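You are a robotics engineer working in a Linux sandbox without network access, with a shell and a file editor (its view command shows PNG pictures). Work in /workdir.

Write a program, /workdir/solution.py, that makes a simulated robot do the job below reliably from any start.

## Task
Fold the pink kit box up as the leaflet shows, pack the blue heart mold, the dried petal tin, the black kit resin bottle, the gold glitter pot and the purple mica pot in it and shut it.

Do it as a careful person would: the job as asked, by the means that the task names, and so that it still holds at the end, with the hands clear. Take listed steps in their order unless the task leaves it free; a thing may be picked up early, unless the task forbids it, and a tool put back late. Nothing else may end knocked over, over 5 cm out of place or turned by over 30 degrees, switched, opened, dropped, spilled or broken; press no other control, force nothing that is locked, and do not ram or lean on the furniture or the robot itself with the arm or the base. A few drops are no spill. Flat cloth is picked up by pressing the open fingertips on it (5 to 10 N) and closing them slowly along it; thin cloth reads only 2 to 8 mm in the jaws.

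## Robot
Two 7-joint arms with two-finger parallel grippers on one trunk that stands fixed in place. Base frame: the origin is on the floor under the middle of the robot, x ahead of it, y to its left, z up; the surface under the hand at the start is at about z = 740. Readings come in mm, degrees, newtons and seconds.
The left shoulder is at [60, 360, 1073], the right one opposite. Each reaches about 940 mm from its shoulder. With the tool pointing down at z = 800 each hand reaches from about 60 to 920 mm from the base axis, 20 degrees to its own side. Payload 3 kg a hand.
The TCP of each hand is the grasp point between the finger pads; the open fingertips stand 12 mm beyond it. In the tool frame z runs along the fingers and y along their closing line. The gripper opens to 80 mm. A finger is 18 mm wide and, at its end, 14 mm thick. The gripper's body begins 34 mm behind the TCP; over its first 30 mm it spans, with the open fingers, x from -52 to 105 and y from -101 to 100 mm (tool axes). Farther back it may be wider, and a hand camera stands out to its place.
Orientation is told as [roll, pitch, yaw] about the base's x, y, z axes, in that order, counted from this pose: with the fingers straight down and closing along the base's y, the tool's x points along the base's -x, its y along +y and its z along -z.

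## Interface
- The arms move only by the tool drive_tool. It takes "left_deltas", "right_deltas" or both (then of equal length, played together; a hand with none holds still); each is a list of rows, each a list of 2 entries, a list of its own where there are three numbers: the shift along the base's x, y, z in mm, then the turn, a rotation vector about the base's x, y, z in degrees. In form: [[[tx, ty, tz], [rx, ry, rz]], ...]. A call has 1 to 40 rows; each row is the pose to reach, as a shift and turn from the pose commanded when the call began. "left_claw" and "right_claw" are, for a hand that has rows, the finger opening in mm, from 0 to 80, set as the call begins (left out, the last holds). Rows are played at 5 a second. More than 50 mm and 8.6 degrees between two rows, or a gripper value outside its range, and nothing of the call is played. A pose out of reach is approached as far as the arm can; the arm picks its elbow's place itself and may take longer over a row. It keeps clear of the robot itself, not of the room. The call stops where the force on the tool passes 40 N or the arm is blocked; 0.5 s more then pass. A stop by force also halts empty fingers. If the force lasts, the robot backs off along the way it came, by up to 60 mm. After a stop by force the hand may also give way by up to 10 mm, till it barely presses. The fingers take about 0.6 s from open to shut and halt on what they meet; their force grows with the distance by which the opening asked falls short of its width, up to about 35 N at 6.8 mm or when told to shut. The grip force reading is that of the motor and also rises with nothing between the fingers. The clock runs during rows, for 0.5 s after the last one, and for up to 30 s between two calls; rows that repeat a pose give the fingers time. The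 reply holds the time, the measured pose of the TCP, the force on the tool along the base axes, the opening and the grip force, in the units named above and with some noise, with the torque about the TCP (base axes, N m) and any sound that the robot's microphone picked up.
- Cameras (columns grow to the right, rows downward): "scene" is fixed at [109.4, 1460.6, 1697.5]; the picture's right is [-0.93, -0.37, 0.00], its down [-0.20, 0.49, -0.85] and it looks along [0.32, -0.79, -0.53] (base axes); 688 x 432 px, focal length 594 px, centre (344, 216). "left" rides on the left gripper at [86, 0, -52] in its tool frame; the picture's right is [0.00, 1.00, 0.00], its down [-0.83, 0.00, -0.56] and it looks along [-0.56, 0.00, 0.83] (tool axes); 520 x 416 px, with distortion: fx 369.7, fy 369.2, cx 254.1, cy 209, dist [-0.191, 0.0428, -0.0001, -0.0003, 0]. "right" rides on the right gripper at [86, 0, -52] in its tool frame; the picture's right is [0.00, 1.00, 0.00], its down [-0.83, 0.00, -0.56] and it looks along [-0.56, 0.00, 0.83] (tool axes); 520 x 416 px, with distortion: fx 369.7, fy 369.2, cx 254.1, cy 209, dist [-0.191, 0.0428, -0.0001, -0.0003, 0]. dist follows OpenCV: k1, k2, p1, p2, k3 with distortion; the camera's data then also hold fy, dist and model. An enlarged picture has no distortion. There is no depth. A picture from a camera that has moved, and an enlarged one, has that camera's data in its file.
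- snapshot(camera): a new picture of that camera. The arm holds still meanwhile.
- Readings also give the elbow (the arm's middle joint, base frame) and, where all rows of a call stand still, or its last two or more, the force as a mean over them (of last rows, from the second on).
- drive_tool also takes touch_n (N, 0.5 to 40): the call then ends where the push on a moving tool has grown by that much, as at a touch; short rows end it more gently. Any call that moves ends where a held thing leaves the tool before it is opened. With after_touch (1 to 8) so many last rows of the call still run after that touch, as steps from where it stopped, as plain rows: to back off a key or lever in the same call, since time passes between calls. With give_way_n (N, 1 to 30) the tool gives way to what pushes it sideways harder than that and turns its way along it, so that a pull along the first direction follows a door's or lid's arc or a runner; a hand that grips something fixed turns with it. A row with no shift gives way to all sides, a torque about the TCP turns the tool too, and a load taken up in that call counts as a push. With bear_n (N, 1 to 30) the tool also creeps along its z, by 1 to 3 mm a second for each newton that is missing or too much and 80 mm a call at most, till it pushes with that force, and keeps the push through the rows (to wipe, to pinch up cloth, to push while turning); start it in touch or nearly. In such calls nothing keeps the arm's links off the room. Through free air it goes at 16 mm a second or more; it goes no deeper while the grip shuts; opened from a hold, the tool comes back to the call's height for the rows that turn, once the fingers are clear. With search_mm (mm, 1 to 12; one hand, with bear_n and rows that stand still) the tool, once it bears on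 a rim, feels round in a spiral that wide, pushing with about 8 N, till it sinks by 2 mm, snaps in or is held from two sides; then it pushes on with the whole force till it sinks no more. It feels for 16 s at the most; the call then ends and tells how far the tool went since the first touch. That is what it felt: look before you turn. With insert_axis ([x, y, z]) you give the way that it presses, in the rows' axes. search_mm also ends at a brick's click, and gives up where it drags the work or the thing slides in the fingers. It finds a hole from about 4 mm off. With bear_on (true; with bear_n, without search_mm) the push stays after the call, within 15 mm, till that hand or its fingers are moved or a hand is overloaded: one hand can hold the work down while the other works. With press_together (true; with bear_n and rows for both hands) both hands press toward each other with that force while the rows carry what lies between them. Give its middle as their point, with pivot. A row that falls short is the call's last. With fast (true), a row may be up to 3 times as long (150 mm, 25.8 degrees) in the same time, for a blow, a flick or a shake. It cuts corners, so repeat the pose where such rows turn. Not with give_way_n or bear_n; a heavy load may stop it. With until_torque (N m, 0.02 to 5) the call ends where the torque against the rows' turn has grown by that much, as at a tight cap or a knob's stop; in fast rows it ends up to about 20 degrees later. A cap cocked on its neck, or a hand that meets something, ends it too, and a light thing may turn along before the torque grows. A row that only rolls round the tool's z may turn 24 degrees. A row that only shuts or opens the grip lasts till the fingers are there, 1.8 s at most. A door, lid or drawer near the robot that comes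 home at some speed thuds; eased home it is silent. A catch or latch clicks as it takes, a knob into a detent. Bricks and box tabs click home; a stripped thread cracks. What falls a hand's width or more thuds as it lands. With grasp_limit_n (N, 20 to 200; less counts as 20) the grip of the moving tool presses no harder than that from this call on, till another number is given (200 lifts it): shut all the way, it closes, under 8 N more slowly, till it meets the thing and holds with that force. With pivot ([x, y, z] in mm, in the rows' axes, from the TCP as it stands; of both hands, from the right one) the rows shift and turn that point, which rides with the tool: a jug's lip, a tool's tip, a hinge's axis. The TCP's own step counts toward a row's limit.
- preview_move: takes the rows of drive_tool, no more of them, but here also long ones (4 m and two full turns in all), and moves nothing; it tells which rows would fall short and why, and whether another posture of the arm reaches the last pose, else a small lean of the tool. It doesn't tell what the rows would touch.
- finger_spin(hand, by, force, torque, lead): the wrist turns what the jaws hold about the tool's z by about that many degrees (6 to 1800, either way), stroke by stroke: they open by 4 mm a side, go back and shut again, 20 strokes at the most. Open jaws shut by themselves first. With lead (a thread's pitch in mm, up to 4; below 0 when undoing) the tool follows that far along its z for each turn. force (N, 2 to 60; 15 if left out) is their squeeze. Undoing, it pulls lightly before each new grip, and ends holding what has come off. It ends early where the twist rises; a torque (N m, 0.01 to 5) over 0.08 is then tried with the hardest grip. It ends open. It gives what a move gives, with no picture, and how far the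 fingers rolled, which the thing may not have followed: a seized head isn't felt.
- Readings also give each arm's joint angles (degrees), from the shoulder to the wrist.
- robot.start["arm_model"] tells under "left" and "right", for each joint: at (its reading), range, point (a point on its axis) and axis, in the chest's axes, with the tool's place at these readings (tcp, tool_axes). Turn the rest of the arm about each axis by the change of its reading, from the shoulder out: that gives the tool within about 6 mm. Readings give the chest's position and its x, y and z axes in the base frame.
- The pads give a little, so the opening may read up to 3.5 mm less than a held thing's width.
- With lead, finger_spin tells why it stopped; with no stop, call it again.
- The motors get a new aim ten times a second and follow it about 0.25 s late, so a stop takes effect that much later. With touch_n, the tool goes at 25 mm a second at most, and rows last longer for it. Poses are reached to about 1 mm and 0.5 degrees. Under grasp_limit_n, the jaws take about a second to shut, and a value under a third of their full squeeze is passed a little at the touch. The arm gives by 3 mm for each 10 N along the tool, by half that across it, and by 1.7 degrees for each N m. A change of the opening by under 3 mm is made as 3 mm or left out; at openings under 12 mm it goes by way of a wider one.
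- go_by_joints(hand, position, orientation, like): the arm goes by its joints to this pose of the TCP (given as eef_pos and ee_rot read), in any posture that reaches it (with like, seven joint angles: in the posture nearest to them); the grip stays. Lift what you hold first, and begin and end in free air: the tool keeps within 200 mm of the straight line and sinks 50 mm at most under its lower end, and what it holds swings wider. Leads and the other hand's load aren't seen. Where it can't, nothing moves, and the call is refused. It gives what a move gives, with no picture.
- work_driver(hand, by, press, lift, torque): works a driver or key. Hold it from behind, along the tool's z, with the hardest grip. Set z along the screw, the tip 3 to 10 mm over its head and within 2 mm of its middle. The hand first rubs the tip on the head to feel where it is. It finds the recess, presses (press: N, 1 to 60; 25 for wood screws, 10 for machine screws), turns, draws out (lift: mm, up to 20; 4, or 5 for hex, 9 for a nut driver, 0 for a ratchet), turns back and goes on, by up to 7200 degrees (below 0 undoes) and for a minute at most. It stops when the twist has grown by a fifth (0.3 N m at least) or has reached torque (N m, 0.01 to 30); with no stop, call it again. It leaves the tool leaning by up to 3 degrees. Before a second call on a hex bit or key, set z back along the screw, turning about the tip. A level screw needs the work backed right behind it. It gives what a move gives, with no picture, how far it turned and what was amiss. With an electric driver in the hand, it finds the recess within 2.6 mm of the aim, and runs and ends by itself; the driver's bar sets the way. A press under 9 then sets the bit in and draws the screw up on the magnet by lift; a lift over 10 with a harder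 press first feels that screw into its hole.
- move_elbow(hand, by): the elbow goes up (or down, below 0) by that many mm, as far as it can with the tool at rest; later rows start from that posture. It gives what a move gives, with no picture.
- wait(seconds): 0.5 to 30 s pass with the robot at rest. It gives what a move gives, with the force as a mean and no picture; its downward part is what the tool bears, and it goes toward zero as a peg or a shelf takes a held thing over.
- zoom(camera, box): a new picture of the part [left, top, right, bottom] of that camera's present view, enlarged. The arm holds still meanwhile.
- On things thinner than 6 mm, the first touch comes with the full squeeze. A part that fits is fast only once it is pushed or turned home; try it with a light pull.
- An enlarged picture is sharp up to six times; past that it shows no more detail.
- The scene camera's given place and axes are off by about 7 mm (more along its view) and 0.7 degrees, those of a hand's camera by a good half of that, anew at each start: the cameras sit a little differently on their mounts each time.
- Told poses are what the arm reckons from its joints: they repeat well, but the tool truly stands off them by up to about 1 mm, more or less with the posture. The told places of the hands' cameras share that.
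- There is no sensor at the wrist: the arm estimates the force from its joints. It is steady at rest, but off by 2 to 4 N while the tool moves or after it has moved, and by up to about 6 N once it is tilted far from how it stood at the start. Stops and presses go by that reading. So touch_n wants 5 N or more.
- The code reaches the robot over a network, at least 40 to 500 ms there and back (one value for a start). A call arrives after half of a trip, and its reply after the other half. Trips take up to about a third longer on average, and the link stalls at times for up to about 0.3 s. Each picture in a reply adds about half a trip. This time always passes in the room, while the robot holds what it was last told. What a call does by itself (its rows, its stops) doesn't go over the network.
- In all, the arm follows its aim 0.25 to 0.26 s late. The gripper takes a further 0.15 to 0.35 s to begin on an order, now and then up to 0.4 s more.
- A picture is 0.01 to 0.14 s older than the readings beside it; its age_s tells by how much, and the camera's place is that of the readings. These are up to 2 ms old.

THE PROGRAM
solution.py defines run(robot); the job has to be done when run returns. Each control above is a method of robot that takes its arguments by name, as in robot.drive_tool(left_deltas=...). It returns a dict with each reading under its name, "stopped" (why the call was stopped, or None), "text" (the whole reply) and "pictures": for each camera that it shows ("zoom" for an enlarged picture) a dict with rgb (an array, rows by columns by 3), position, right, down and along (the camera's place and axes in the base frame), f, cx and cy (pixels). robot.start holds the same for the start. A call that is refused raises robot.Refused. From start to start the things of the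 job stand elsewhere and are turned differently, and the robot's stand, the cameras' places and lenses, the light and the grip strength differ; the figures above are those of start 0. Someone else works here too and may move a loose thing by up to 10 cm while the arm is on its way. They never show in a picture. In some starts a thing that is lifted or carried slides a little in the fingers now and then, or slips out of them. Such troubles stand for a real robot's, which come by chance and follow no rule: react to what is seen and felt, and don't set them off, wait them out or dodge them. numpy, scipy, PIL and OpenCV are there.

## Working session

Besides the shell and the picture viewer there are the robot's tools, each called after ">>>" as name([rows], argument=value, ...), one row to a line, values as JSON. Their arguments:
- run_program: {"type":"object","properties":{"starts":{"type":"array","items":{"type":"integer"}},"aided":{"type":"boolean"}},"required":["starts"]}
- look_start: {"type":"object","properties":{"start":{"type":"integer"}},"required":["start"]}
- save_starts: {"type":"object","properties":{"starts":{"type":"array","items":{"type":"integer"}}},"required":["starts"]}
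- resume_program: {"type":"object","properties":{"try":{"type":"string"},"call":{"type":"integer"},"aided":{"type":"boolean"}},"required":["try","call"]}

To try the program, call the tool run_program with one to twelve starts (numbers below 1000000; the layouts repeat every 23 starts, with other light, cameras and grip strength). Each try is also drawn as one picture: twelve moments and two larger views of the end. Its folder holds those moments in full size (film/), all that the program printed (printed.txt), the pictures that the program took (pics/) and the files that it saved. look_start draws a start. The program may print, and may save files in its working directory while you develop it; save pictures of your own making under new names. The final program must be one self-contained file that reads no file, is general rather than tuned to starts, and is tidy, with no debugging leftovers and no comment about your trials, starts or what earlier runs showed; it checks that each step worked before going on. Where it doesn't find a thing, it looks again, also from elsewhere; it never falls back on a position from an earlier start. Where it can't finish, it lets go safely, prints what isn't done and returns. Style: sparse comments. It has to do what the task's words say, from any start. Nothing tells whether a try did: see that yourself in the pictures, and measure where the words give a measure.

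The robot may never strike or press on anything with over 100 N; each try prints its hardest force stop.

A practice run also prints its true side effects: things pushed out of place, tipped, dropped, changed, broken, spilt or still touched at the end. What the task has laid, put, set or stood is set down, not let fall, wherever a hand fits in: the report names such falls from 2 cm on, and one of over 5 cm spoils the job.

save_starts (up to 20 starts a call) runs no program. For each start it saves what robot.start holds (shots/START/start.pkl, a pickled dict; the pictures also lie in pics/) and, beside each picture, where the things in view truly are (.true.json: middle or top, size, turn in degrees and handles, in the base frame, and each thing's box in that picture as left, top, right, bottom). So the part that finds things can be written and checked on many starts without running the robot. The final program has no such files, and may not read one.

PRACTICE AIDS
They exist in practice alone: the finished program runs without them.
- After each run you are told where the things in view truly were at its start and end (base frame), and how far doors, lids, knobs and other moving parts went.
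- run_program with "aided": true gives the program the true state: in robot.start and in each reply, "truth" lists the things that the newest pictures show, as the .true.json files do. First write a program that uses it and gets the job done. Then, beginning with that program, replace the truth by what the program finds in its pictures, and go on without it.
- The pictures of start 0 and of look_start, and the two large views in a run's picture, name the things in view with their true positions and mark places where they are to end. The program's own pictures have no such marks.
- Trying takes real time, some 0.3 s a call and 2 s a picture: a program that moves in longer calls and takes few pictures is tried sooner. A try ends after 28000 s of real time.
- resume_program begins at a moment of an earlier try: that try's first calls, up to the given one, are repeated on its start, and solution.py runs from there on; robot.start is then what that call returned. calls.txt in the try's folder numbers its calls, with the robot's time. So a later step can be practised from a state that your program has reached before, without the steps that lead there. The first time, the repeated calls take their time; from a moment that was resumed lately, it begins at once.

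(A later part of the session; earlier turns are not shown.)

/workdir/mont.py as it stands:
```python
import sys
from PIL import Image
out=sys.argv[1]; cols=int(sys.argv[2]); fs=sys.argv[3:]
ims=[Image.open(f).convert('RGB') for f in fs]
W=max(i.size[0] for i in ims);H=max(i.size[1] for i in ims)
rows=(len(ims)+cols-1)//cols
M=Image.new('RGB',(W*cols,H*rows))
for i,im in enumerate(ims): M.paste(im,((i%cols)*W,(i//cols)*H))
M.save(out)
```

>>> run_program(starts=[1,2,3,7,9,12,15,19], aided=true)

```text
start 1: the program ran to its end; ended at 604 s after 264 calls; force stops 1, the hardest at 43 N; side effects: kit box flap is still touched; picture: runs/046_start1/film.png
truly, at the start (base frame, mm): pink kit box middle [666.0, 219.0, 741.0], turned -22.0 degrees; blue heart mold middle [776.0, -189.0, 757.0], turned -96.0 degrees; pink kit box inside top [667.0, 221.0, 743.0], turned -22.0 degrees; dried petal tin middle [646.0, -187.0, 757.0], turned -88.0 degrees; black kit resin bottle middle [772.0, -104.0, 758.0], turned -87.0 degrees; gold glitter pot middle [682.0, -102.0, 759.0], turned -81.0 degrees; purple mica pot middle [597.0, -107.0, 759.0], turned -99.0 degrees; kit goods board middle [687.0, -145.0, 744.0], turned -91.0 degrees; pink kit box front wall middle [623.0, 114.0, 741.0], turned to -0.0 degrees (shut 90.0, open 0.0); pink kit box left side middle [557.0, 264.0, 741.0], turned to 0.0 degrees (shut 90.0, open 0.0); pink kit box wall top middle [612.0, 87.0, 741.0], turned to -0.0 degrees (shut 90.0, open 0.0); pink kit box left front ear middle [514.0, 160.0, 741.0], turned to -0.0 degrees (shut 90.0, open 0.0); pink kit box right side middle [776.0, 174.0, 741.0], turned to 0.0 degrees (shut 90.0, open 0.0); pink kit box inner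 wall middle [601.0, 59.0, 741.0], turned to -0.0 degrees (shut 90.0, open 0.0); pink kit box back wall middle [709.0, 324.0, 741.0], turned to -0.0 degrees (shut 90.0, open 0.0); pink kit box right front ear middle [733.0, 70.0, 741.0], turned to -0.0 degrees (shut 90.0, open 0.0)
truly, at the end (base frame, mm): pink kit box middle [601.0, 45.0, 741.0], turned -6.0 degrees; blue heart mold middle [569.0, 7.0, 752.0], turned -6.0 degrees; pink kit box inside top [602.0, 47.0, 743.0], turned -6.0 degrees; dried petal tin middle [635.0, 6.0, 752.0], turned -5.0 degrees; black kit resin bottle middle [563.0, 77.0, 753.0], turned -6.0 degrees; gold glitter pot middle [642.0, 64.0, 754.0], turned 3.0 degrees; purple mica pot middle [604.0, 88.0, 754.0], turned -105.0 degrees; pink kit box lid flap middle [622.0, 254.0, 926.0], turned to 56.2 degrees (shut 90.0, open 0.0); pink kit box left lid wing middle [533.0, 213.0, 851.0], turned to 95.5 degrees (shut 90.0, open 0.0); pink kit box lid middle [619.0, 220.0, 837.0], turned to 27.7 degrees (shut 90.0, open 0.0); pink kit box wall top middle [593.0, -38.0, 795.0], turned to 84.0 degrees (shut 90.0, open 0.0); pink kit box left front ear middle [531.0, -32.0, 769.0], turned to 89.6 degrees (shut 90.0, open 0.0); pink kit box front wall middle [593.0, -42.0, 768.0], turned to 89.5 degrees (shut 90.0, open 0.0); pink kit box inner wall middle [594.0, -34.0, 769.0], turned to 95.2 degrees (shut 90.0, open 0.0); pink kit box right lid wing middle [702.0, 196.0, 851.0], turned to 96.3 degrees (shut 90.0, open 0.0); pink kit box left back ear middle [547.0, 137.0, 769.0], turned to 83.3 degrees (shut 90.0, open 0.0)
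truly, parts that move: pink kit box front wall turns from 90 (shut) to 0 (open) degrees: -0 at the start, -0 to 90.5 on the way, 89.5 at the end; pink kit box left side turns from 90 (shut) to 0 (open) degrees: 0 at the start, 0 to 160.5 on the way, 89.1 at the end; pink kit box wall top turns from 90 (shut) to 0 (open) degrees: -0 at the start, -0 to 132.6 on the way, 84 at the end; pink kit box left front ear turns from 90 (shut) to 0 (open) degrees: -0 at the start, -76.5 to 156 on the way, 89.6 at the end; pink kit box right side turns from 90 (shut) to 0 (open) degrees: 0 at the start, 0 to 159.6 on the way, 88.9 at the end; pink kit box inner wall turns from 90 (shut) to 0 (open) degrees: -0 at the start, -0 to 109.4 on the way, 95.2 at the end; pink kit box back wall turns from 90 (shut) to 0 (open) degrees: -0 at the start, -1 to 70.8 on the way, 61 at the end; pink kit box right front ear turns from 90 (shut) to 0 (open) degrees: -0 at the start, -74.2 to 155.5 on the way, 89.6 at the end
Not done: shutting the lid

start 2: the program ran to its end; ended at 514 s after 206 calls; force stops 0; side effects: none; picture: runs/046_start2/film.png
truly, at the start (base frame, mm): pink kit box middle [679.0, 169.0, 741.0], turned 17.0 degrees; blue heart mold middle [778.0, -195.0, 757.0], turned -102.0 degrees; pink kit box inside top [679.0, 171.0, 743.0], turned 17.0 degrees; dried petal tin middle [649.0, -179.0, 757.0], turned -94.0 degrees; black kit resin bottle middle [784.0, -111.0, 758.0], turned -93.0 degrees; gold glitter pot middle [694.0, -99.0, 759.0], turned -87.0 degrees; purple mica pot middle [609.0, -94.0, 759.0], turned -105.0 degrees; pink kit box left back ear middle [533.0, 242.0, 741.0], turned to 0.0 degrees (shut 90.0, open 0.0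); pink kit box left side middle [566.0, 134.0, 741.0], turned to 0.0 degrees (shut 90.0, open 0.0); pink kit box left lid wing middle [510.0, 352.0, 741.0], turned to 0.0 degrees (shut 90.0, open 0.0); kit goods board middle [694.0, -141.0, 744.0], turned -97.0 degrees; pink kit box back wall middle [646.0, 277.0, 741.0], turned to -0.0 degrees (shut 90.0, open 0.0); pink kit box left front ear middle [600.0, 27.0, 741.0], turned to -0.0 degrees (shut 90.0, open 0.0); pink kit box lid middle [614.0, 381.0, 741.0], turned to 0.0 degrees (shut 90.0, open 0.0); pink kit box front wall middle [713.0, 61.0, 741.0], turned to -0.0 degrees (shut 90.0, open 0.0); pink kit box wall top middle [721.0, 32.0, 741.0], turned to -0.0 degrees (shut 90.0, open 0.0)
truly, at the end (base frame, mm): pink kit box middle [594.0, 139.0, 741.0], turned -19.0 degrees; blue heart mold middle [778.0, -195.0, 757.0], turned -102.0 degrees; pink kit box inside top [594.0, 140.0, 743.0], turned -19.0 degrees; dried petal tin middle [649.0, -179.0, 757.0], turned -94.0 degrees; black kit resin bottle middle [784.0, -111.0, 758.0], turned -93.0 degrees; gold glitter pot middle [694.0, -99.0, 759.0], turned -87.0 degrees; purple mica pot middle [609.0, -94.0, 759.0], turned -105.0 degrees; pink kit box left lid wing middle [575.0, 350.0, 827.0], turned to 95.8 degrees (shut 90.0, open 0.0); pink kit box wall top middle [567.0, 60.0, 795.0], turned to 86.2 degrees (shut 90.0, open 0.0); pink kit box left back ear middle [562.0, 241.0, 768.0], turned to 83.2 degrees (shut 90.0, open 0.0); pink kit box front wall middle [566.0, 56.0, 768.0], turned to 89.5 degrees (shut 90.0, open 0.0); pink kit box inner wall middle [568.0, 63.0, 769.0], turned to 93.0 degrees (shut 90.0, open 0.0); pink kit box lid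 middle [659.0, 331.0, 808.0], turned to 10.8 degrees (shut 90.0, open 0.0); pink kit box left side middle [506.0, 168.0, 768.0], turned to 89.1 degrees (shut 90.0, open 0.0); pink kit box lid flap middle [681.0, 398.0, 875.0], turned to 47.9 degrees (shut 90.0, open 0.0); pink kit box back wall middle [629.0, 244.0, 752.0], turned to 23.1 degrees (shut 90.0, open 0.0)
truly, parts that move: pink kit box left back ear turns from 90 (shut) to 0 (open) degrees: 0 at the start, -71.2 to 156.6 on the way, 83.2 at the end; pink kit box left side turns from 90 (shut) to 0 (open) degrees: 0 at the start, 0 to 158.9 on the way, 89.1 at the end; pink kit box left lid wing turns from 90 (shut) to 0 (open) degrees: 0 at the start, 0 to 172 on the way, 95.8 at the end; pink kit box back wall turns from 90 (shut) to 0 (open) degrees: -0 at the start, -0.6 to 23.1 on the way, 23.1 at the end; pink kit box left front ear turns from 90 (shut) to 0 (open) degrees: -0 at the start, -71.2 to 156.9 on the way, 89.6 at the end; pink kit box lid turns from 90 (shut) to 0 (open) degrees: 0 at the start, -0.2 to 34.7 on the way, 10.8 at the end; pink kit box front wall turns from 90 (shut) to 0 (open) degrees: -0 at the start, -0 to 90.4 on the way, 89.5 at the end; pink kit box wall top turns from 90 (shut) to 0 (open) degrees: -0 at the start, -0.1 to 125.3 on the way, 86.2 at the end
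Not done: raising the back wall

start 3: the program ran to its end; ended at 281 s after 131 calls; force stops 0; side effects: none; picture: runs/046_start3/film.png
truly, at the start (base frame, mm): pink kit box middle [605.0, 142.0, 741.0], turned 5.0 degrees; blue heart mold middle [798.0, -180.0, 757.0], turned -86.0 degrees; pink kit box inside top [605.0, 144.0, 743.0], turned 5.0 degrees; dried petal tin middle [670.0, -201.0, 757.0], turned -78.0 degrees; black kit resin bottle middle [779.0, -97.0, 758.0], turned -77.0 degrees; gold glitter pot middle [691.0, -112.0, 759.0], turned -71.0 degrees; purple mica pot middle [608.0, -132.0, 759.0], turned -89.0 degrees; pink kit box back wall middle [595.0, 255.0, 741.0], turned to -0.0 degrees (shut 90.0, open 0.0); pink kit box right side middle [723.0, 153.0, 741.0], turned to 0.0 degrees (shut 90.0, open 0.0); pink kit box right back ear middle [712.0, 265.0, 741.0], turned to 0.0 degrees (shut 90.0, open 0.0); pink kit box left side middle [487.0, 131.0, 741.0], turned to -0.0 degrees (shut 90.0, open 0.0); pink kit box front wall middle [616.0, 30.0, 741.0], turned to -0.0 degrees (shut 90.0, open 0.0); pink kit box left back ear middle [477.0, 243.0, 741.0], turned to 0.0 degrees (shut 90.0, open 0.0); pink kit box wall top middle [619.0, 0.0, 741.0], turned to -0.0 degrees (shut 90.0, open 0.0); pink kit box right front ear middle [733.0, 41.0, 741.0], turned to -0.0 degrees (shut 90.0, open 0.0); pink kit box left front ear middle [498.0, 19.0, 741.0], turned to -0.0 degrees (shut 90.0, open 0.0)
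truly, at the end (base frame, mm): pink kit box middle [600.0, 221.0, 742.0], turned -5.0 degrees; blue heart mold middle [798.0, -180.0, 757.0], turned -86.0 degrees; pink kit box inside top [600.0, 223.0, 743.0], turned -5.0 degrees; dried petal tin middle [670.0, -201.0, 757.0], turned -78.0 degrees; black kit resin bottle middle [779.0, -97.0, 758.0], turned -77.0 degrees; gold glitter pot middle [691.0, -112.0, 759.0], turned -71.0 degrees; purple mica pot middle [608.0, -132.0, 759.0], turned -89.0 degrees; pink kit box inner wall middle [592.0, 130.0, 795.0], turned to 53.9 degrees (shut 90.0, open 0.0); pink kit box wall top middle [590.0, 103.0, 786.0], turned to 62.5 degrees (shut 90.0, open 0.0); pink kit box left back ear middle [544.0, 314.0, 769.0], turned to 81.0 degrees (shut 90.0, open 0.0); pink kit box left front ear middle [530.0, 141.0, 769.0], turned to 86.2 degrees (shut 90.0, open 0.0); pink kit box front wall middle [591.0, 118.0, 762.0], turned to 51.0 degrees (shut 90.0, open 0.0); pink kit box left side middle [508.0, 229.0, 768.0], turned to 88.6 degrees (shut 90.0, open 0.0); pink kit box left lid wing middle [512.0, 454.0, 742.0], turned to 0.0 degrees (shut 90.0, open 0.0); pink kit box back wall middle [609.0, 334.0, 742.0], turned to -0.0 degrees (shut 90.0, open 0.0); pink kit box right front ear middle [656.0, 131.0, 769.0], turned to 85.8 degrees (shut 90.0, open 0.0)
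truly, parts that move: pink kit box back wall turns from 90 (shut) to 0 (open) degrees: -0 at the start, -0.4 to 1.4 on the way, -0 at the end; pink kit box right side turns from 90 (shut) to 0 (open) degrees: 0 at the start, 0 to 159.3 on the way, 88.2 at the end; pink kit box right back ear turns from 90 (shut) to 0 (open) degrees: 0 at the start, -73.1 to 156.7 on the way, 81.4 at the end; pink kit box left side turns from 90 (shut) to 0 (open) degrees: -0 at the start, -0 to 159.9 on the way, 88.6 at the end; pink kit box front wall turns from 90 (shut) to 0 (open) degrees: -0 at the start, -0 to 90.5 on the way, 51 at the end; pink kit box left back ear turns from 90 (shut) to 0 (open) degrees: 0 at the start, -75.4 to 156.8 on the way, 81 at the end; pink kit box wall top turns from 90 (shut) to 0 (open) degrees: -0 at the start, -0 to 133.3 on the way, 62.5 at the end; pink kit box right front ear turns from 90 (shut) to 0 (open) degrees: -0 at the start, -73.1 to 155.6 on the way, 85.8 at the end
Not done: rolling the front wall

start 7: the program ran to its end; ended at 420 s after 195 calls; force stops 2, the hardest at 40 N; side effects: none; picture: runs/046_start7/film.png
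truly, at the start (base frame, mm): pink kit box middle [624.0, 202.0, 741.0], turned 15.0 degrees; blue heart mold middle [760.0, -177.0, 757.0], turned -88.0 degrees; pink kit box inside top [624.0, 204.0, 743.0], turned 15.0 degrees; dried petal tin middle [631.0, -192.0, 757.0], turned -80.0 degrees; black kit resin bottle middle [745.0, -93.0, 758.0], turned -79.0 degrees; gold glitter pot middle [656.0, -104.0, 759.0], turned -73.0 degrees; purple mica pot middle [572.0, -119.0, 759.0], turned -91.0 degrees; pink kit box left side middle [510.0, 172.0, 741.0], turned to 0.0 degrees (shut 90.0, open 0.0); pink kit box back wall middle [595.0, 312.0, 741.0], turned to -0.0 degrees (shut 90.0, open 0.0); pink kit box front wall middle [653.0, 93.0, 741.0], turned to -0.0 degrees (shut 90.0, open 0.0); pink kit box left back ear middle [481.0, 281.0, 741.0], turned to 0.0 degrees (shut 90.0, open 0.0); pink kit box left front ear middle [539.0, 63.0, 741.0], turned to -0.0 degrees (shut 90.0, open 0.0); pink kit box wall top middle [661.0, 64.0, 741.0], turned to -0.0 degrees (shut 90.0, open 0.0); pink kit box right side middle [738.0, 233.0, 741.0], turned to -0.0 degrees (shut 90.0, open 0.0); kit goods board middle [665.0, -145.0, 744.0], turned -83.0 degrees; pink kit box inner wall middle [669.0, 36.0, 741.0], turned to -0.0 degrees (shut 90.0, open 0.0)
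truly, at the end (base frame, mm): pink kit box middle [605.0, 89.0, 742.0], turned -11.0 degrees; blue heart mold middle [760.0, -177.0, 757.0], turned -88.0 degrees; pink kit box inside top [605.0, 90.0, 743.0], turned -11.0 degrees; dried petal tin middle [631.0, -192.0, 757.0], turned -80.0 degrees; black kit resin bottle middle [745.0, -93.0, 758.0], turned -79.0 degrees; gold glitter pot middle [656.0, -104.0, 759.0], turned -73.0 degrees; purple mica pot middle [572.0, -119.0, 759.0], turned -91.0 degrees; pink kit box wall top middle [589.0, 7.0, 795.0], turned to 82.3 degrees (shut 90.0, open 0.0); pink kit box left back ear middle [560.0, 187.0, 769.0], turned to 81.2 degrees (shut 90.0, open 0.0); pink kit box front wall middle [588.0, 3.0, 768.0], turned to 89.5 degrees (shut 90.0, open 0.0); pink kit box inner wall middle [589.0, 10.0, 769.0], turned to 96.9 degrees (shut 90.0, open 0.0); pink kit box left side middle [515.0, 107.0, 768.0], turned to 88.8 degrees (shut 90.0, open 0.0); pink kit box left lid wing middle [543.0, 330.0, 745.0], turned to 8.6 degrees (shut 90.0, open 0.0); pink kit box back wall middle [627.0, 200.0, 742.0], turned to -0.0 degrees (shut 90.0, open 0.0); pink kit box right back ear middle [684.0, 162.0, 769.0], turned to 81.3 degrees (shut 90.0, open 0.0); pink kit box lid middle [648.0, 306.0, 741.0], turned to 0.0 degrees (shut 90.0, open 0.0)
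truly, parts that move: pink kit box left side turns from 90 (shut) to 0 (open) degrees: 0 at the start, 0 to 160.4 on the way, 88.8 at the end; pink kit box back wall turns from 90 (shut) to 0 (open) degrees: -0 at the start, -0.5 to 0.9 on the way, -0 at the end; pink kit box front wall turns from 90 (shut) to 0 (open) degrees: -0 at the start, -0 to 90.4 on the way, 89.5 at the end; pink kit box left back ear turns from 90 (shut) to 0 (open) degrees: 0 at the start, -76 to 156.8 on the way, 81.2 at the end; pink kit box left front ear turns from 90 (shut) to 0 (open) degrees: -0 at the start, -76.1 to 157.1 on the way, 89.6 at the end; pink kit box wall top turns from 90 (shut) to 0 (open) degrees: -0 at the start, -0 to 133.6 on the way, 82.3 at the end; pink kit box right side turns from 90 (shut) to 0 (open) degrees: -0 at the start, -0 to 159.1 on the way, 88.8 at the end; pink kit box inner wall turns from 90 (shut) to 0 (open) degrees: -0 at the start, -1.4 to 108.5 on the way, 96.9 at the end
Not done: folding a wing

start 9: the program ran to its end; ended at 472 s after 207 calls; force stops 0; side effects: none; picture: runs/046_start9/film.png
truly, at the start (base frame, mm): pink kit box middle [670.0, 193.0, 741.0], turned 31.0 degrees; blue heart mold middle [800.0, -147.0, 757.0], turned -68.0 degrees; pink kit box inside top [669.0, 195.0, 743.0], turned 31.0 degrees; dried petal tin middle [685.0, -206.0, 757.0], turned -60.0 degrees; black kit resin bottle middle [757.0, -74.0, 758.0], turned -59.0 degrees; gold glitter pot middle [677.0, -115.0, 759.0], turned -53.0 degrees; purple mica pot middle [604.0, -159.0, 759.0], turned -71.0 degrees; pink kit box left side middle [569.0, 133.0, 741.0], turned to 0.0 degrees (shut 90.0, open 0.0);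 pink kit box left back ear middle [511.0, 229.0, 741.0], turned to 0.0 degrees (shut 90.0, open 0.0); pink kit box back wall middle [612.0, 291.0, 741.0], turned to -0.0 degrees (shut 90.0, open 0.0); pink kit box left front ear middle [627.0, 36.0, 741.0], turned to -0.0 degrees (shut 90.0, open 0.0); pink kit box front wall middle [728.0, 96.0, 741.0], turned to -0.0 degrees (shut 90.0, open 0.0); pink kit box left lid wing middle [463.0, 331.0, 741.0], turned to 0.0 degrees (shut 90.0, open 0.0); pink kit box lid middle [557.0, 383.0, 741.0], turned to -0.0 degrees (shut 90.0, open 0.0); pink kit box right side middle [772.0, 254.0, 741.0], turned to -0.0 degrees (shut 90.0, open 0.0); pink kit box right back ear middle [714.0, 350.0, 741.0], turned to 0.0 degrees (shut 90.0, open 0.0)
truly, at the end (base frame, mm): pink kit box middle [593.0, 144.0, 741.0], turned -21.0 degrees; blue heart mold middle [800.0, -147.0, 757.0], turned -68.0 degrees; pink kit box inside top [594.0, 146.0, 743.0], turned -21.0 degrees; dried petal tin middle [685.0, -206.0, 757.0], turned -60.0 degrees; black kit resin bottle middle [757.0, -74.0, 758.0], turned -59.0 degrees; gold glitter pot middle [677.0, -115.0, 759.0], turned -53.0 degrees; purple mica pot middle [604.0, -159.0, 759.0], turned -71.0 degrees; pink kit box left lid wing middle [582.0, 355.0, 828.0], turned to 94.8 degrees (shut 90.0, open 0.0); pink kit box wall top middle [564.0, 66.0, 795.0], turned to 87.8 degrees (shut 90.0, open 0.0); pink kit box left back ear middle [565.0, 248.0, 768.0], turned to 82.4 degrees (shut 90.0, open 0.0); pink kit box front wall middle [563.0, 63.0, 768.0], turned to 89.5 degrees (shut 90.0, open 0.0); pink kit box inner wall middle [565.0, 69.0, 769.0], turned to 91.4 degrees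 (shut 90.0, open 0.0); pink kit box left side middle [507.0, 176.0, 768.0], turned to 89.1 degrees (shut 90.0, open 0.0); pink kit box lid middle [665.0, 333.0, 809.0], turned to 12.2 degrees (shut 90.0, open 0.0); pink kit box lid flap middle [689.0, 399.0, 877.0], turned to 46.3 degrees (shut 90.0, open 0.0); pink kit box back wall middle [632.0, 248.0, 752.0], turned to 22.8 degrees (shut 90.0, open 0.0)
truly, parts that move: pink kit box left side turns from 90 (shut) to 0 (open) degrees: 0 at the start, 0 to 159.6 on the way, 89.1 at the end; pink kit box left back ear turns from 90 (shut) to 0 (open) degrees: 0 at the start, -73.6 to 156.3 on the way, 82.4 at the end; pink kit box back wall turns from 90 (shut) to 0 (open) degrees: -0 at the start, -0.5 to 22.8 on the way, 22.8 at the end; pink kit box left front ear turns from 90 (shut) to 0 (open) degrees: -0 at the start, -73.7 to 157.1 on the way, 89.6 at the end; pink kit box front wall turns from 90 (shut) to 0 (open) degrees: -0 at the start, -0 to 90.4 on the way, 89.5 at the end; pink kit box left lid wing turns from 90 (shut) to 0 (open) degrees: 0 at the start, 0 to 172 on the way, 94.8 at the end; pink kit box lid turns from 90 (shut) to 0 (open) degrees: -0 at the start, -0.1 to 39.8 on the way, 12.2 at the end; pink kit box right side turns from 90 (shut) to 0 (open) degrees: -0 at the start, -0 to 159.5 on the way, 89.1 at the end
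Not done: raising the back wall

start 12: the program ran to its end; ended at 475 s after 205 calls; force stops 0; side effects: none; picture: runs/046_start12/film.png
truly, at the start (base frame, mm): pink kit box middle [617.0, 198.0, 741.0], turned -15.0 degrees; blue heart mold middle [748.0, -191.0, 757.0], turned -96.0 degrees; pink kit box inside top [618.0, 200.0, 743.0], turned -15.0 degrees; dried petal tin middle [618.0, -190.0, 757.0], turned -88.0 degrees; black kit resin bottle middle [744.0, -106.0, 758.0], turned -87.0 degrees; gold glitter pot middle [654.0, -105.0, 759.0], turned -81.0 degrees; purple mica pot middle [569.0, -110.0, 759.0], turned -99.0 degrees; kit goods board middle [659.0, -147.0, 744.0], turned -91.0 degrees; pink kit box left side middle [503.0, 229.0, 741.0], turned to -0.0 degrees (shut 90.0, open 0.0); pink kit box back wall middle [647.0, 308.0, 741.0], turned to -0.0 degrees (shut 90.0, open 0.0); pink kit box left back ear middle [533.0, 337.0, 741.0], turned to 0.0 degrees (shut 90.0, open 0.0); pink kit box front wall middle [588.0, 89.0, 741.0], turned to -0.0 degrees (shut 90.0, open 0.0); pink kit box right side middle [732.0, 168.0, 741.0], turned to 0.0 degrees (shut 90.0, open 0.0); pink kit box inner wall middle [573.0, 31.0, 741.0], turned to -0.0 degrees (shut 90.0, open 0.0); pink kit box left front ear middle [474.0, 120.0, 741.0], turned to -0.0 degrees (shut 90.0, open 0.0); pink kit box wall top middle [580.0, 60.0, 741.0], turned to -0.0 degrees (shut 90.0, open 0.0)
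truly, at the end (base frame, mm): pink kit box middle [597.0, 146.0, 741.0], turned -19.0 degrees; blue heart mold middle [748.0, -191.0, 757.0], turned -96.0 degrees; pink kit box inside top [597.0, 147.0, 743.0], turned -19.0 degrees; dried petal tin middle [618.0, -190.0, 757.0], turned -88.0 degrees; black kit resin bottle middle [744.0, -106.0, 758.0], turned -87.0 degrees; gold glitter pot middle [654.0, -105.0, 759.0], turned -81.0 degrees; purple mica pot middle [569.0, -110.0, 759.0], turned -99.0 degrees; pink kit box left lid wing middle [578.0, 357.0, 827.0], turned to 95.3 degrees (shut 90.0, open 0.0); pink kit box wall top middle [570.0, 66.0, 795.0], turned to 87.8 degrees (shut 90.0, open 0.0); pink kit box left back ear middle [565.0, 248.0, 768.0], turned to 83.0 degrees (shut 90.0, open 0.0); pink kit box front wall middle [569.0, 63.0, 768.0], turned to 89.5 degrees (shut 90.0, open 0.0); pink kit box inner wall middle [571.0, 70.0, 769.0], turned to 91.5 degrees (shut 90.0, open 0.0); pink kit box lid middle [661.0, 338.0, 808.0], turned to 11.3 degrees (shut 90.0, open 0.0); pink kit box left side middle [510.0, 175.0, 768.0], turned to 89.1 degrees (shut 90.0, open 0.0); pink kit box lid flap middle [684.0, 405.0, 875.0], turned to 47.0 degrees (shut 90.0, open 0.0); pink kit box back wall middle [632.0, 251.0, 752.0], turned to 22.8 degrees (shut 90.0, open 0.0)
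truly, parts that move: pink kit box left side turns from 90 (shut) to 0 (open) degrees: -0 at the start, -0 to 159.8 on the way, 89.1 at the end; pink kit box back wall turns from 90 (shut) to 0 (open) degrees: -0 at the start, -0.5 to 22.8 on the way, 22.8 at the end; pink kit box left back ear turns from 90 (shut) to 0 (open) degrees: 0 at the start, -74.8 to 156.7 on the way, 83 at the end; pink kit box front wall turns from 90 (shut) to 0 (open) degrees: -0 at the start, -0 to 90.4 on the way, 89.5 at the end; pink kit box right side turns from 90 (shut) to 0 (open) degrees: 0 at the start, 0 to 159.7 on the way, 89.1 at the end; pink kit box inner wall turns from 90 (shut) to 0 (open) degrees: -0 at the start, -1 to 106.2 on the way, 91.5 at the end; pink kit box left front ear turns from 90 (shut) to 0 (open) degrees: -0 at the start, -74.8 to 156.6 on the way, 89.6 at the end; pink kit box wall top turns from 90 (shut) to 0 (open) degrees: -0 at the start, -0 to 132.3 on the way, 87.8 at the end
Not done: raising the back wall

start 15: the program ran to its end; ended at 675 s after 280 calls; force stops 1, the hardest at 45 N; side effects: none; picture: runs/046_start15/film.png
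truly, at the start (base frame, mm): pink kit box middle [708.0, 176.0, 741.0], turned 5.0 degrees; blue heart mold middle [757.0, -206.0, 757.0], turned -105.0 degrees; pink kit box inside top [708.0, 178.0, 743.0], turned 5.0 degrees; dried petal tin middle [628.0, -184.0, 757.0], turned -97.0 degrees; black kit resin bottle middle [766.0, -121.0, 758.0], turned -96.0 degrees; gold glitter pot middle [677.0, -106.0, 759.0], turned -90.0 degrees; purple mica pot middle [592.0, -98.0, 759.0], turned -108.0 degrees; pink kit box left side middle [590.0, 165.0, 741.0], turned to 0.0 degrees (shut 90.0, open 0.0); pink kit box left front ear middle [601.0, 53.0, 741.0], turned to -0.0 degrees (shut 90.0, open 0.0); pink kit box left back ear middle [580.0, 277.0, 741.0], turned to 0.0 degrees (shut 90.0, open 0.0); pink kit box front wall middle [718.0, 63.0, 741.0], turned to -0.0 degrees (shut 90.0, open 0.0); pink kit box back wall middle [697.0, 289.0, 741.0], turned to -0.0 degrees (shut 90.0, open 0.0); kit goods board middle [675.0, -148.0, 744.0], turned -100.0 degrees; pink kit box wall top middle [721.0, 33.0, 741.0], turned to -0.0 degrees (shut 90.0, open 0.0); pink kit box inner wall middle [724.0, 4.0, 741.0], turned to -0.0 degrees (shut 90.0, open 0.0); pink kit box left lid wing middle [579.0, 389.0, 741.0], turned to 0.0 degrees (shut 90.0, open 0.0)
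truly, at the end (base frame, mm): pink kit box middle [603.0, 71.0, 741.0], turned -8.0 degrees; blue heart mold middle [569.0, 41.0, 752.0], turned -8.0 degrees; pink kit box inside top [603.0, 73.0, 743.0], turned -8.0 degrees; dried petal tin middle [636.0, 37.0, 752.0], turned -8.0 degrees; black kit resin bottle middle [566.0, 111.0, 753.0], turned -8.0 degrees; gold glitter pot middle [645.0, 93.0, 754.0], turned -8.0 degrees; purple mica pot middle [608.0, 121.0, 754.0], turned -116.0 degrees; pink kit box left lid wing middle [545.0, 267.0, 816.0], turned to 95.9 degrees (shut 90.0, open 0.0); pink kit box lid flap middle [637.0, 311.0, 874.0], turned to 82.1 degrees (shut 90.0, open 0.0); pink kit box lid middle [631.0, 267.0, 799.0], turned to 44.9 degrees (shut 90.0, open 0.0); pink kit box inner wall middle [586.0, -45.0, 779.0], turned to 62.4 degrees (shut 90.0, open 0.0); pink kit box left front ear middle [526.0, -9.0, 769.0], turned to 75.6 degrees (shut 90.0, open 0.0); pink kit box wall top middle [583.0, -65.0, 760.0], turned to 64.5 degrees (shut 90.0, open 0.0); pink kit box left back ear middle [552.0, 166.0, 769.0], turned to 82.6 degrees (shut 90.0, open 0.0); pink kit box front wall middle [587.0, -40.0, 749.0], turned to 16.6 degrees (shut 90.0, open 0.0); pink kit box left side middle [511.0, 85.0, 768.0], turned to 87.7 degrees (shut 90.0, open 0.0)
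truly, parts that move: pink kit box left side turns from 90 (shut) to 0 (open) degrees: 0 at the start, 0 to 159.9 on the way, 87.7 at the end; pink kit box left front ear turns from 90 (shut) to 0 (open) degrees: -0 at the start, -74.4 to 157 on the way, 75.6 at the end; pink kit box left back ear turns from 90 (shut) to 0 (open) degrees: 0 at the start, -74.3 to 156 on the way, 82.6 at the end; pink kit box front wall turns from 90 (shut) to 0 (open) degrees: -0 at the start, -0 to 90.5 on the way, 16.6 at the end; pink kit box back wall turns from 90 (shut) to 0 (open) degrees: -0 at the start, -0.3 to 3 on the way, 3 at the end; pink kit box wall top turns from 90 (shut) to 0 (open) degrees: -0 at the start, -0 to 125.7 on the way, 64.5 at the end; pink kit box inner wall turns from 90 (shut) to 0 (open) degrees: -0 at the start, -0 to 110.5 on the way, 62.4 at the end; pink kit box left lid wing turns from 90 (shut) to 0 (open) degrees: 0 at the start, 0 to 172 on the way, 95.9 at the end
Not done: shutting the lid

start 19: the program ran to its end; ended at 279 s after 127 calls; force stops 0; side effects: none; picture: runs/046_start19/film.png
truly, at the start (base frame, mm): pink kit box middle [628.0, 176.0, 741.0], turned 35.0 degrees; blue heart mold middle [774.0, -175.0, 757.0], turned -82.0 degrees; pink kit box inside top [628.0, 178.0, 743.0], turned 35.0 degrees; dried petal tin middle [647.0, -203.0, 757.0], turned -74.0 degrees; black kit resin bottle middle [750.0, -93.0, 758.0], turned -73.0 degrees; gold glitter pot middle [662.0, -113.0, 759.0], turned -67.0 degrees; purple mica pot middle [581.0, -137.0, 759.0], turned -85.0 degrees; kit goods board middle [676.0, -153.0, 744.0], turned -77.0 degrees; pink kit box back wall middle [564.0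, 270.0, 741.0], turned to -0.0 degrees (shut 90.0, open 0.0); pink kit box left back ear middle [467.0, 202.0, 741.0], turned to 0.0 degrees (shut 90.0, open 0.0); pink kit box left side middle [531.0, 109.0, 741.0], turned to 0.0 degrees (shut 90.0, open 0.0); pink kit box lid middle [503.0, 358.0, 741.0], turned to 0.0 degrees (shut 90.0, open 0.0); pink kit box left front ear middle [595.0, 17.0, 741.0], turned to -0.0 degrees (shut 90.0, open 0.0); pink kit box left lid wing middle [412.0, 300.0, 741.0], turned to 0.0 degrees (shut 90.0, open 0.0); pink kit box right back ear middle [662.0, 336.0, 741.0], turned to 0.0 degrees (shut 90.0, open 0.0); pink kit box right side middle [726.0, 244.0, 741.0], turned to -0.0 degrees (shut 90.0, open 0.0)
truly, at the end (base frame, mm): pink kit box middle [595.0, 236.0, 742.0], turned -5.0 degrees; blue heart mold middle [774.0, -175.0, 757.0], turned -82.0 degrees; pink kit box inside top [595.0, 238.0, 743.0], turned -5.0 degrees; dried petal tin middle [647.0, -203.0, 757.0], turned -74.0 degrees; black kit resin bottle middle [750.0, -93.0, 758.0], turned -73.0 degrees; gold glitter pot middle [662.0, -113.0, 759.0], turned -67.0 degrees; purple mica pot middle [581.0, -137.0, 759.0], turned -85.0 degrees; pink kit box left back ear middle [537.0, 329.0, 771.0], turned to 81.9 degrees (shut 90.0, open 0.0); pink kit box inner wall middle [583.0, 104.0, 780.0], turned to 0.5 degrees (shut 90.0, open 0.0); pink kit box left front ear middle [522.0, 156.0, 771.0], turned to 82.6 degrees (shut 90.0, open 0.0); pink kit box wall top middle [582.0, 98.0, 752.0], turned to 93.8 degrees (shut 90.0, open 0.0); pink kit box left side middle [501.0, 245.0, 768.0], turned to 82.9 degrees (shut 90.0, open 0.0); pink kit box front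 wall middle [585.0, 124.0, 745.0], turned to 7.2 degrees (shut 90.0, open 0.0); pink kit box back wall middle [605.0, 349.0, 741.0], turned to -0.0 degrees (shut 90.0, open 0.0); pink kit box left lid wing middle [508.0, 470.0, 742.0], turned to 0.0 degrees (shut 90.0, open 0.0); pink kit box right front ear middle [653.0, 144.0, 771.0], turned to 82.5 degrees (shut 90.0, open 0.0)
truly, parts that move: pink kit box back wall turns from 90 (shut) to 0 (open) degrees: -0 at the start, -0.9 to 2.9 on the way, -0 at the end; pink kit box left back ear turns from 90 (shut) to 0 (open) degrees: 0 at the start, -73.3 to 156.5 on the way, 81.9 at the end; pink kit box left side turns from 90 (shut) to 0 (open) degrees: 0 at the start, 0 to 159.5 on the way, 82.9 at the end; pink kit box lid turns from 90 (shut) to 0 (open) degrees: 0 at the start, -0.1 to 0.1 on the way, 0 at the end; pink kit box left front ear turns from 90 (shut) to 0 (open) degrees: -0 at the start, -73.3 to 156.7 on the way, 82.6 at the end; pink kit box left lid wing turns from 90 (shut) to 0 (open) degrees: 0 at the start, 0 to 0 on the way, 0 at the end; pink kit box right back ear turns from 90 (shut) to 0 (open) degrees: 0 at the start, -73.8 to 155.8 on the way, 81.5 at the end; pink kit box right side turns from 90 (shut) to 0 (open) degrees: -0 at the start, -0 to 159.4 on the way, 83.1 at the end
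Not done: rolling the front wall
```

```bash
cd /workdir; for d in runs/046_*; do echo "== $d"; sed 's/ box .*//' $d/out.txt | cut -c1-150 | tr '\n' ';' | sed 's/  */ /g'; echo; done
```

```text
== runs/046_start1
#16 look ;#30 raise_side LS=89 LF=-40 LB=-40;#39 slide_by_side ;#53 raise_side RS=88 RF=-38 RB=-38;#63 fold_ear RS=84 RB=82;#73 fold_ear LS=85 LB=83;#83 fold_ear RF=82;#93 fold_ear LF=82;#105 crease_inner_wall WT=69 IW=5; latch 0 0;#127 latch LS=90 RS=90 LF=90 RF=90 FW=90 IW=108; #131 !! grip:169<slide_by_front:400 heard: click, click;#135 slide_by_front WT=81 IW=98;#149 crease_on_lid RW=97;#163 crease_on_lid LW=96;#175 crease_on_lid FL=57;#185 raise_back LID=20 FL=46; blue heart mold 47.3 None 47.3 13.600000000000023; dried petal tin 39.4 None 39.4 11.200000000000045; black kit resin bottle 29.6 None 29.6 10.600000000000023; gold glitter pot 38.8 None 38.8 11.200000000000045; purple mica pot 38.8 None 38.4 11.299999999999955;#255 look WT=83 BW=17; #260 !! shut:481 stopped in row 9 (left hand): the force on the tool passed its limit at 43 N (the readings are from after the stop); the commanded;shutting the lid: stopped in row 9 (left hand): the force on the tool passed its limit at 43 N (the readings are from after the stop); the commanded p;#264 look RB=88 IW=95 BW=61 LID=28 FL=56;Not done: shutting the lid;
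== runs/046_start12
#16 look ;#30 raise_side LS=88 LF=-38 LB=-38;#39 slide_by_side ;#53 raise_side RS=88 RF=-38 RB=-38;#63 fold_ear RS=84 RB=82;#73 fold_ear LS=85 LB=83;#83 fold_ear RF=82;#93 fold_ear LF=82;#105 crease_inner_wall WT=68 IW=4; #123 !! grip:169<latch:391 heard: click, click; latch 0 2;#127 latch LS=90 RS=90 LF=90 RF=90 FW=90 WT=82 IW=97;#135 slide_by_front ;#149 crease_on_lid RW=96;#163 crease_on_lid LW=95;#175 crease_on_lid FL=57;#185 raise_back WT=85 IW=94 LID=17 FL=47;#195 raise_back BW=6 LID=-0 FL=44;#205 raise_back WT=88 IW=92 LID=11 FL=47;Not done: raising the back wall;
== runs/046_start15
#16 look ;#30 raise_side LS=89 LF=-37 LB=-37;#39 slide_by_side ;#53 raise_side RS=89 RF=-39 RB=-38;#63 fold_ear RS=85 RB=84;#73 fold_ear LS=85 LB=83;#83 fold_ear RF=83;#93 fold_ear LF=83;#105 crease_inner_wall WT=65 IW=10; latch 0 0;#129 latch LS=90 RS=90 LF=90 RF=90 FW=90 WT=70 IW=108;#137 slide_by_front IW=106;#151 crease_on_lid IW=102 RW=97;#165 crease_on_lid WT=74 IW=97 LW=4;#179 crease_on_lid LF=87 RF=87 FW=51 WT=59 IW=59 LW=96;#191 crease_on_lid FL=58;#201 raise_back LS=88 LF=72 RF=83 FW=13 WT=53 IW=64 LID=38 FL=37; blue heart mold 47.3 None 47.3 11.299999999999955; dried petal tin 39.1 None 39.1 11.700000000000045; black kit resin bottle 29.2 None 29.2 11.899999999999977; gold glitter pot 38.8 None 38.8 12.399999999999977; purple mica pot 38.8 None 38.8 12.0;#271 look ; #276 !! shut:481 stopped in row 4 (left hand): the force on the tool passed its limit at 45 N (the readings are from after the stop); the commanded;shutting the lid: stopped in row 4 (left hand): the force on the tool passed its limit at 45 N (the readings are from after the stop); the commanded p;#280 look LF=76 FW=17 WT=64 BW=3 LID=45 FL=82;Not done: shutting the lid;
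== runs/046_start19
 #10 !! begin:219 left hand out of reach, approached as far as the arm can: row 4 (row 4: joint 4 at its end (1 is at the shoulder); short by 7.0 mm;#16 look ;#30 raise_side LS=88 LF=-37 LB=-37;#39 slide_by_side ;#53 raise_side RS=88 RF=-38 RB=-38;#63 fold_ear RS=84 RB=82;#73 fold_ear LS=84 LB=83;#83 fold_ear RF=82;#93 fold_ear LF=83;#105 crease_inner_wall WT=70; #110 !! roll_front:369 right hand out of reach, approached as far as the arm can: row 10 (row 10: the arm would meet the other arm; short by 5.0 mm; #111 !! roll_front:370 right hand out of reach, approached as far as the arm can: row 2 (row 2: the arm would meet the other arm; short by 5.0 mm a; #112 !! roll_front:373 right hand out of reach, approached as far as the arm can: row 26 (row 26: the arm would meet the other arm; short by 7.0 mm; latch 0 0;#127 latch FW=7 WT=94;Not done: rolling the front wall;
== runs/046_start2
#16 look ;#30 raise_side LS=88 LF=-36 LB=-36;#39 slide_by_side ;#53 raise_side RS=88 RF=-38 RB=-38;#63 fold_ear RS=84 RB=83;#73 fold_ear LS=84 LB=83;#83 fold_ear RF=83;#93 fold_ear LF=83;#105 crease_inner_wall WT=65 IW=10; #123 !! latch:388<roll_front:380 heard: click, click; latch 0 2;#128 latch LS=89 RS=89 LF=90 RF=90 FW=90 WT=82 IW=97;#136 slide_by_front ;#150 crease_on_lid RW=96;#164 crease_on_lid LW=96;#176 crease_on_lid FL=57;#186 raise_back WT=85 IW=95 LID=16 FL=48;#196 raise_back BW=6 LID=4 FL=45;#206 raise_back LID=11 FL=48;Not done: raising the back wall;
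== runs/046_start3
#16 look ;#30 raise_side LS=88 LF=-38 LB=-38;#39 slide_by_side ;#53 raise_side RS=88 RF=-37 RB=-37;#63 fold_ear RS=84 RB=82;#73 fold_ear LS=84 LB=82;#83 fold_ear RF=81;#93 fold_ear LF=83;#105 crease_inner_wall WT=68 IW=4; latch 1 0;#131 latch LS=89 RS=88 LF=86 RF=86 FW=51 WT=62 IW=54;Not done: rolling the front wall;
== runs/046_start7
#16 look ; #19 !! land:190<crease:261 stopped in row 8 (right hand): the force on the tool passed its limit at 40 N (the readings are from after the stop); th;#30 raise_side LS=88 LF=-38 LB=-38;#39 slide_by_side ;#53 raise_side RS=87 RF=-36 RB=-36;#63 fold_ear RS=83 RB=82;#73 fold_ear LS=84 LB=82;#83 fold_ear RF=82;#93 fold_ear LF=82;#105 crease_inner_wall WT=68 IW=3; #131 !! grip:169<latch:391 heard: click, click; latch 0 2;#135 latch LS=89 RS=89 LF=90 RF=90 FW=90 WT=81 IW=98;#143 slide_by_front ;#157 crease_on_lid RW=95;#171 crease_on_lid LW=2;#185 crease_on_lid LW=10; #191 !! crease:277<crease_on_lid:407 stopped in row 5 (left hand): the force on the tool passed its limit at 40 N (the readings are from after the ;folding a wing: stopped in row 5 (left hand): the force on the tool passed its limit at 40 N (the readings are from after the stop); the commanded pos;#195 look ;Not done: folding a wing;
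== runs/046_start9
 #7 !! begin:219 right hand out of reach, approached as far as the arm can: row 9 (row 9: the arm is stretched; short by 6.0 mm and 4.0 degrees);#16 look ;#30 raise_side LS=88 LF=-37 LB=-37;#39 slide_by_side ;#53 raise_side RS=88 RF=-37 RB=-37;#63 fold_ear RS=83 RB=82;#73 fold_ear LS=84 LB=82;#83 fold_ear RF=82;#93 fold_ear LF=83;#105 crease_inner_wall WT=68 IW=4; #125 !! grip:169<latch:391 heard: click, click; latch 0 2;#129 latch LS=90 RS=90 LF=90 RF=90 FW=90 WT=82 IW=97;#137 slide_by_front ;#151 crease_on_lid RW=96;#165 crease_on_lid LW=95;#177 crease_on_lid FL=57;#187 raise_back WT=85 IW=94 LID=19 FL=46;#197 raise_back BW=6 LID=5;#207 raise_back WT=88 IW=91 LID=12;Not done: raising the back wall;
```

```bash
cd /workdir
tail -8 runs/046_start1/out.txt | cut -c1-400; grep -n "roll_front" runs/046_start19/out.txt | cut -c1-330; grep box runs/046_start19/out.txt | tail -3; ls runs/046_start1/film; sed -n '254,265p' runs/046_start1/calls.txt | tr '\n' ';'; python3 mont.py pics/a.png 2 runs/046_start1/film/10* runs/046_start1/film/11* $(ls runs/046_start1/pics/*.png | tail -4)
```

```text
   black kit resin bottle 29.6 None 29.6 10.600000000000023
   gold glitter pot 38.8 None 38.8 11.200000000000045
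   purple mica pot 38.8 None 38.4 11.299999999999955
#255 look WT=83 BW=17 box 608,84,-8.0
   #260 !! shut:481 stopped in row 9 (left hand): the force on the tool passed its limit at 43 N (the readings are from after the stop); the commanded pose is now the measured one
shutting the lid: stopped in row 9 (left hand): the force on the tool passed its limit at 43 N (the readings are from after the stop); the commanded pose is now the measured one
#264 look RB=88 IW=95 BW=61 LID=28 FL=56 box 602,45,-6.0
Not done: shutting the lid
11:   #110 !! roll_front:369 right hand out of reach, approached as far as the arm can: row 10 (row 10: the arm would meet the other arm; short by 5.0 mm and 1.0 degrees)
12:   #111 !! roll_front:370 right hand out of reach, approached as far as the arm can: row 2 (row 2: the arm would meet the other arm; short by 5.0 mm and 6.0 degrees)
13:   #112 !! roll_front:373 right hand out of reach, approached as far as the arm can: row 26 (row 26: the arm would meet the other arm; short by 7.0 mm and 0.0 degrees)
#93 fold_ear LF=83 box 590,219,-5.4
#105 crease_inner_wall WT=70 box 592,222,-5.2
#127 latch FW=7 WT=94 box 595,236,-5.2
00_0s.png
01_23s.png
02_55s.png
03_78s.png
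04_104s.png
05_134s.png
06_182s.png
07_233s.png
08_297s.png
09_376s.png
10_494s.png
11_604s.png
254 576.5 s snapshot;255 577.0 s snapshot;256 579.3 s drive_tool;257 585.5 s drive_tool;258 594.3 s drive_tool;259 595.6 s drive_tool;260 598.2 s drive_tool;261 599.5 s drive_tool;262 602.8 s drive_tool;263 603.0 s snapshot;264 603.5 s snapshot;
```

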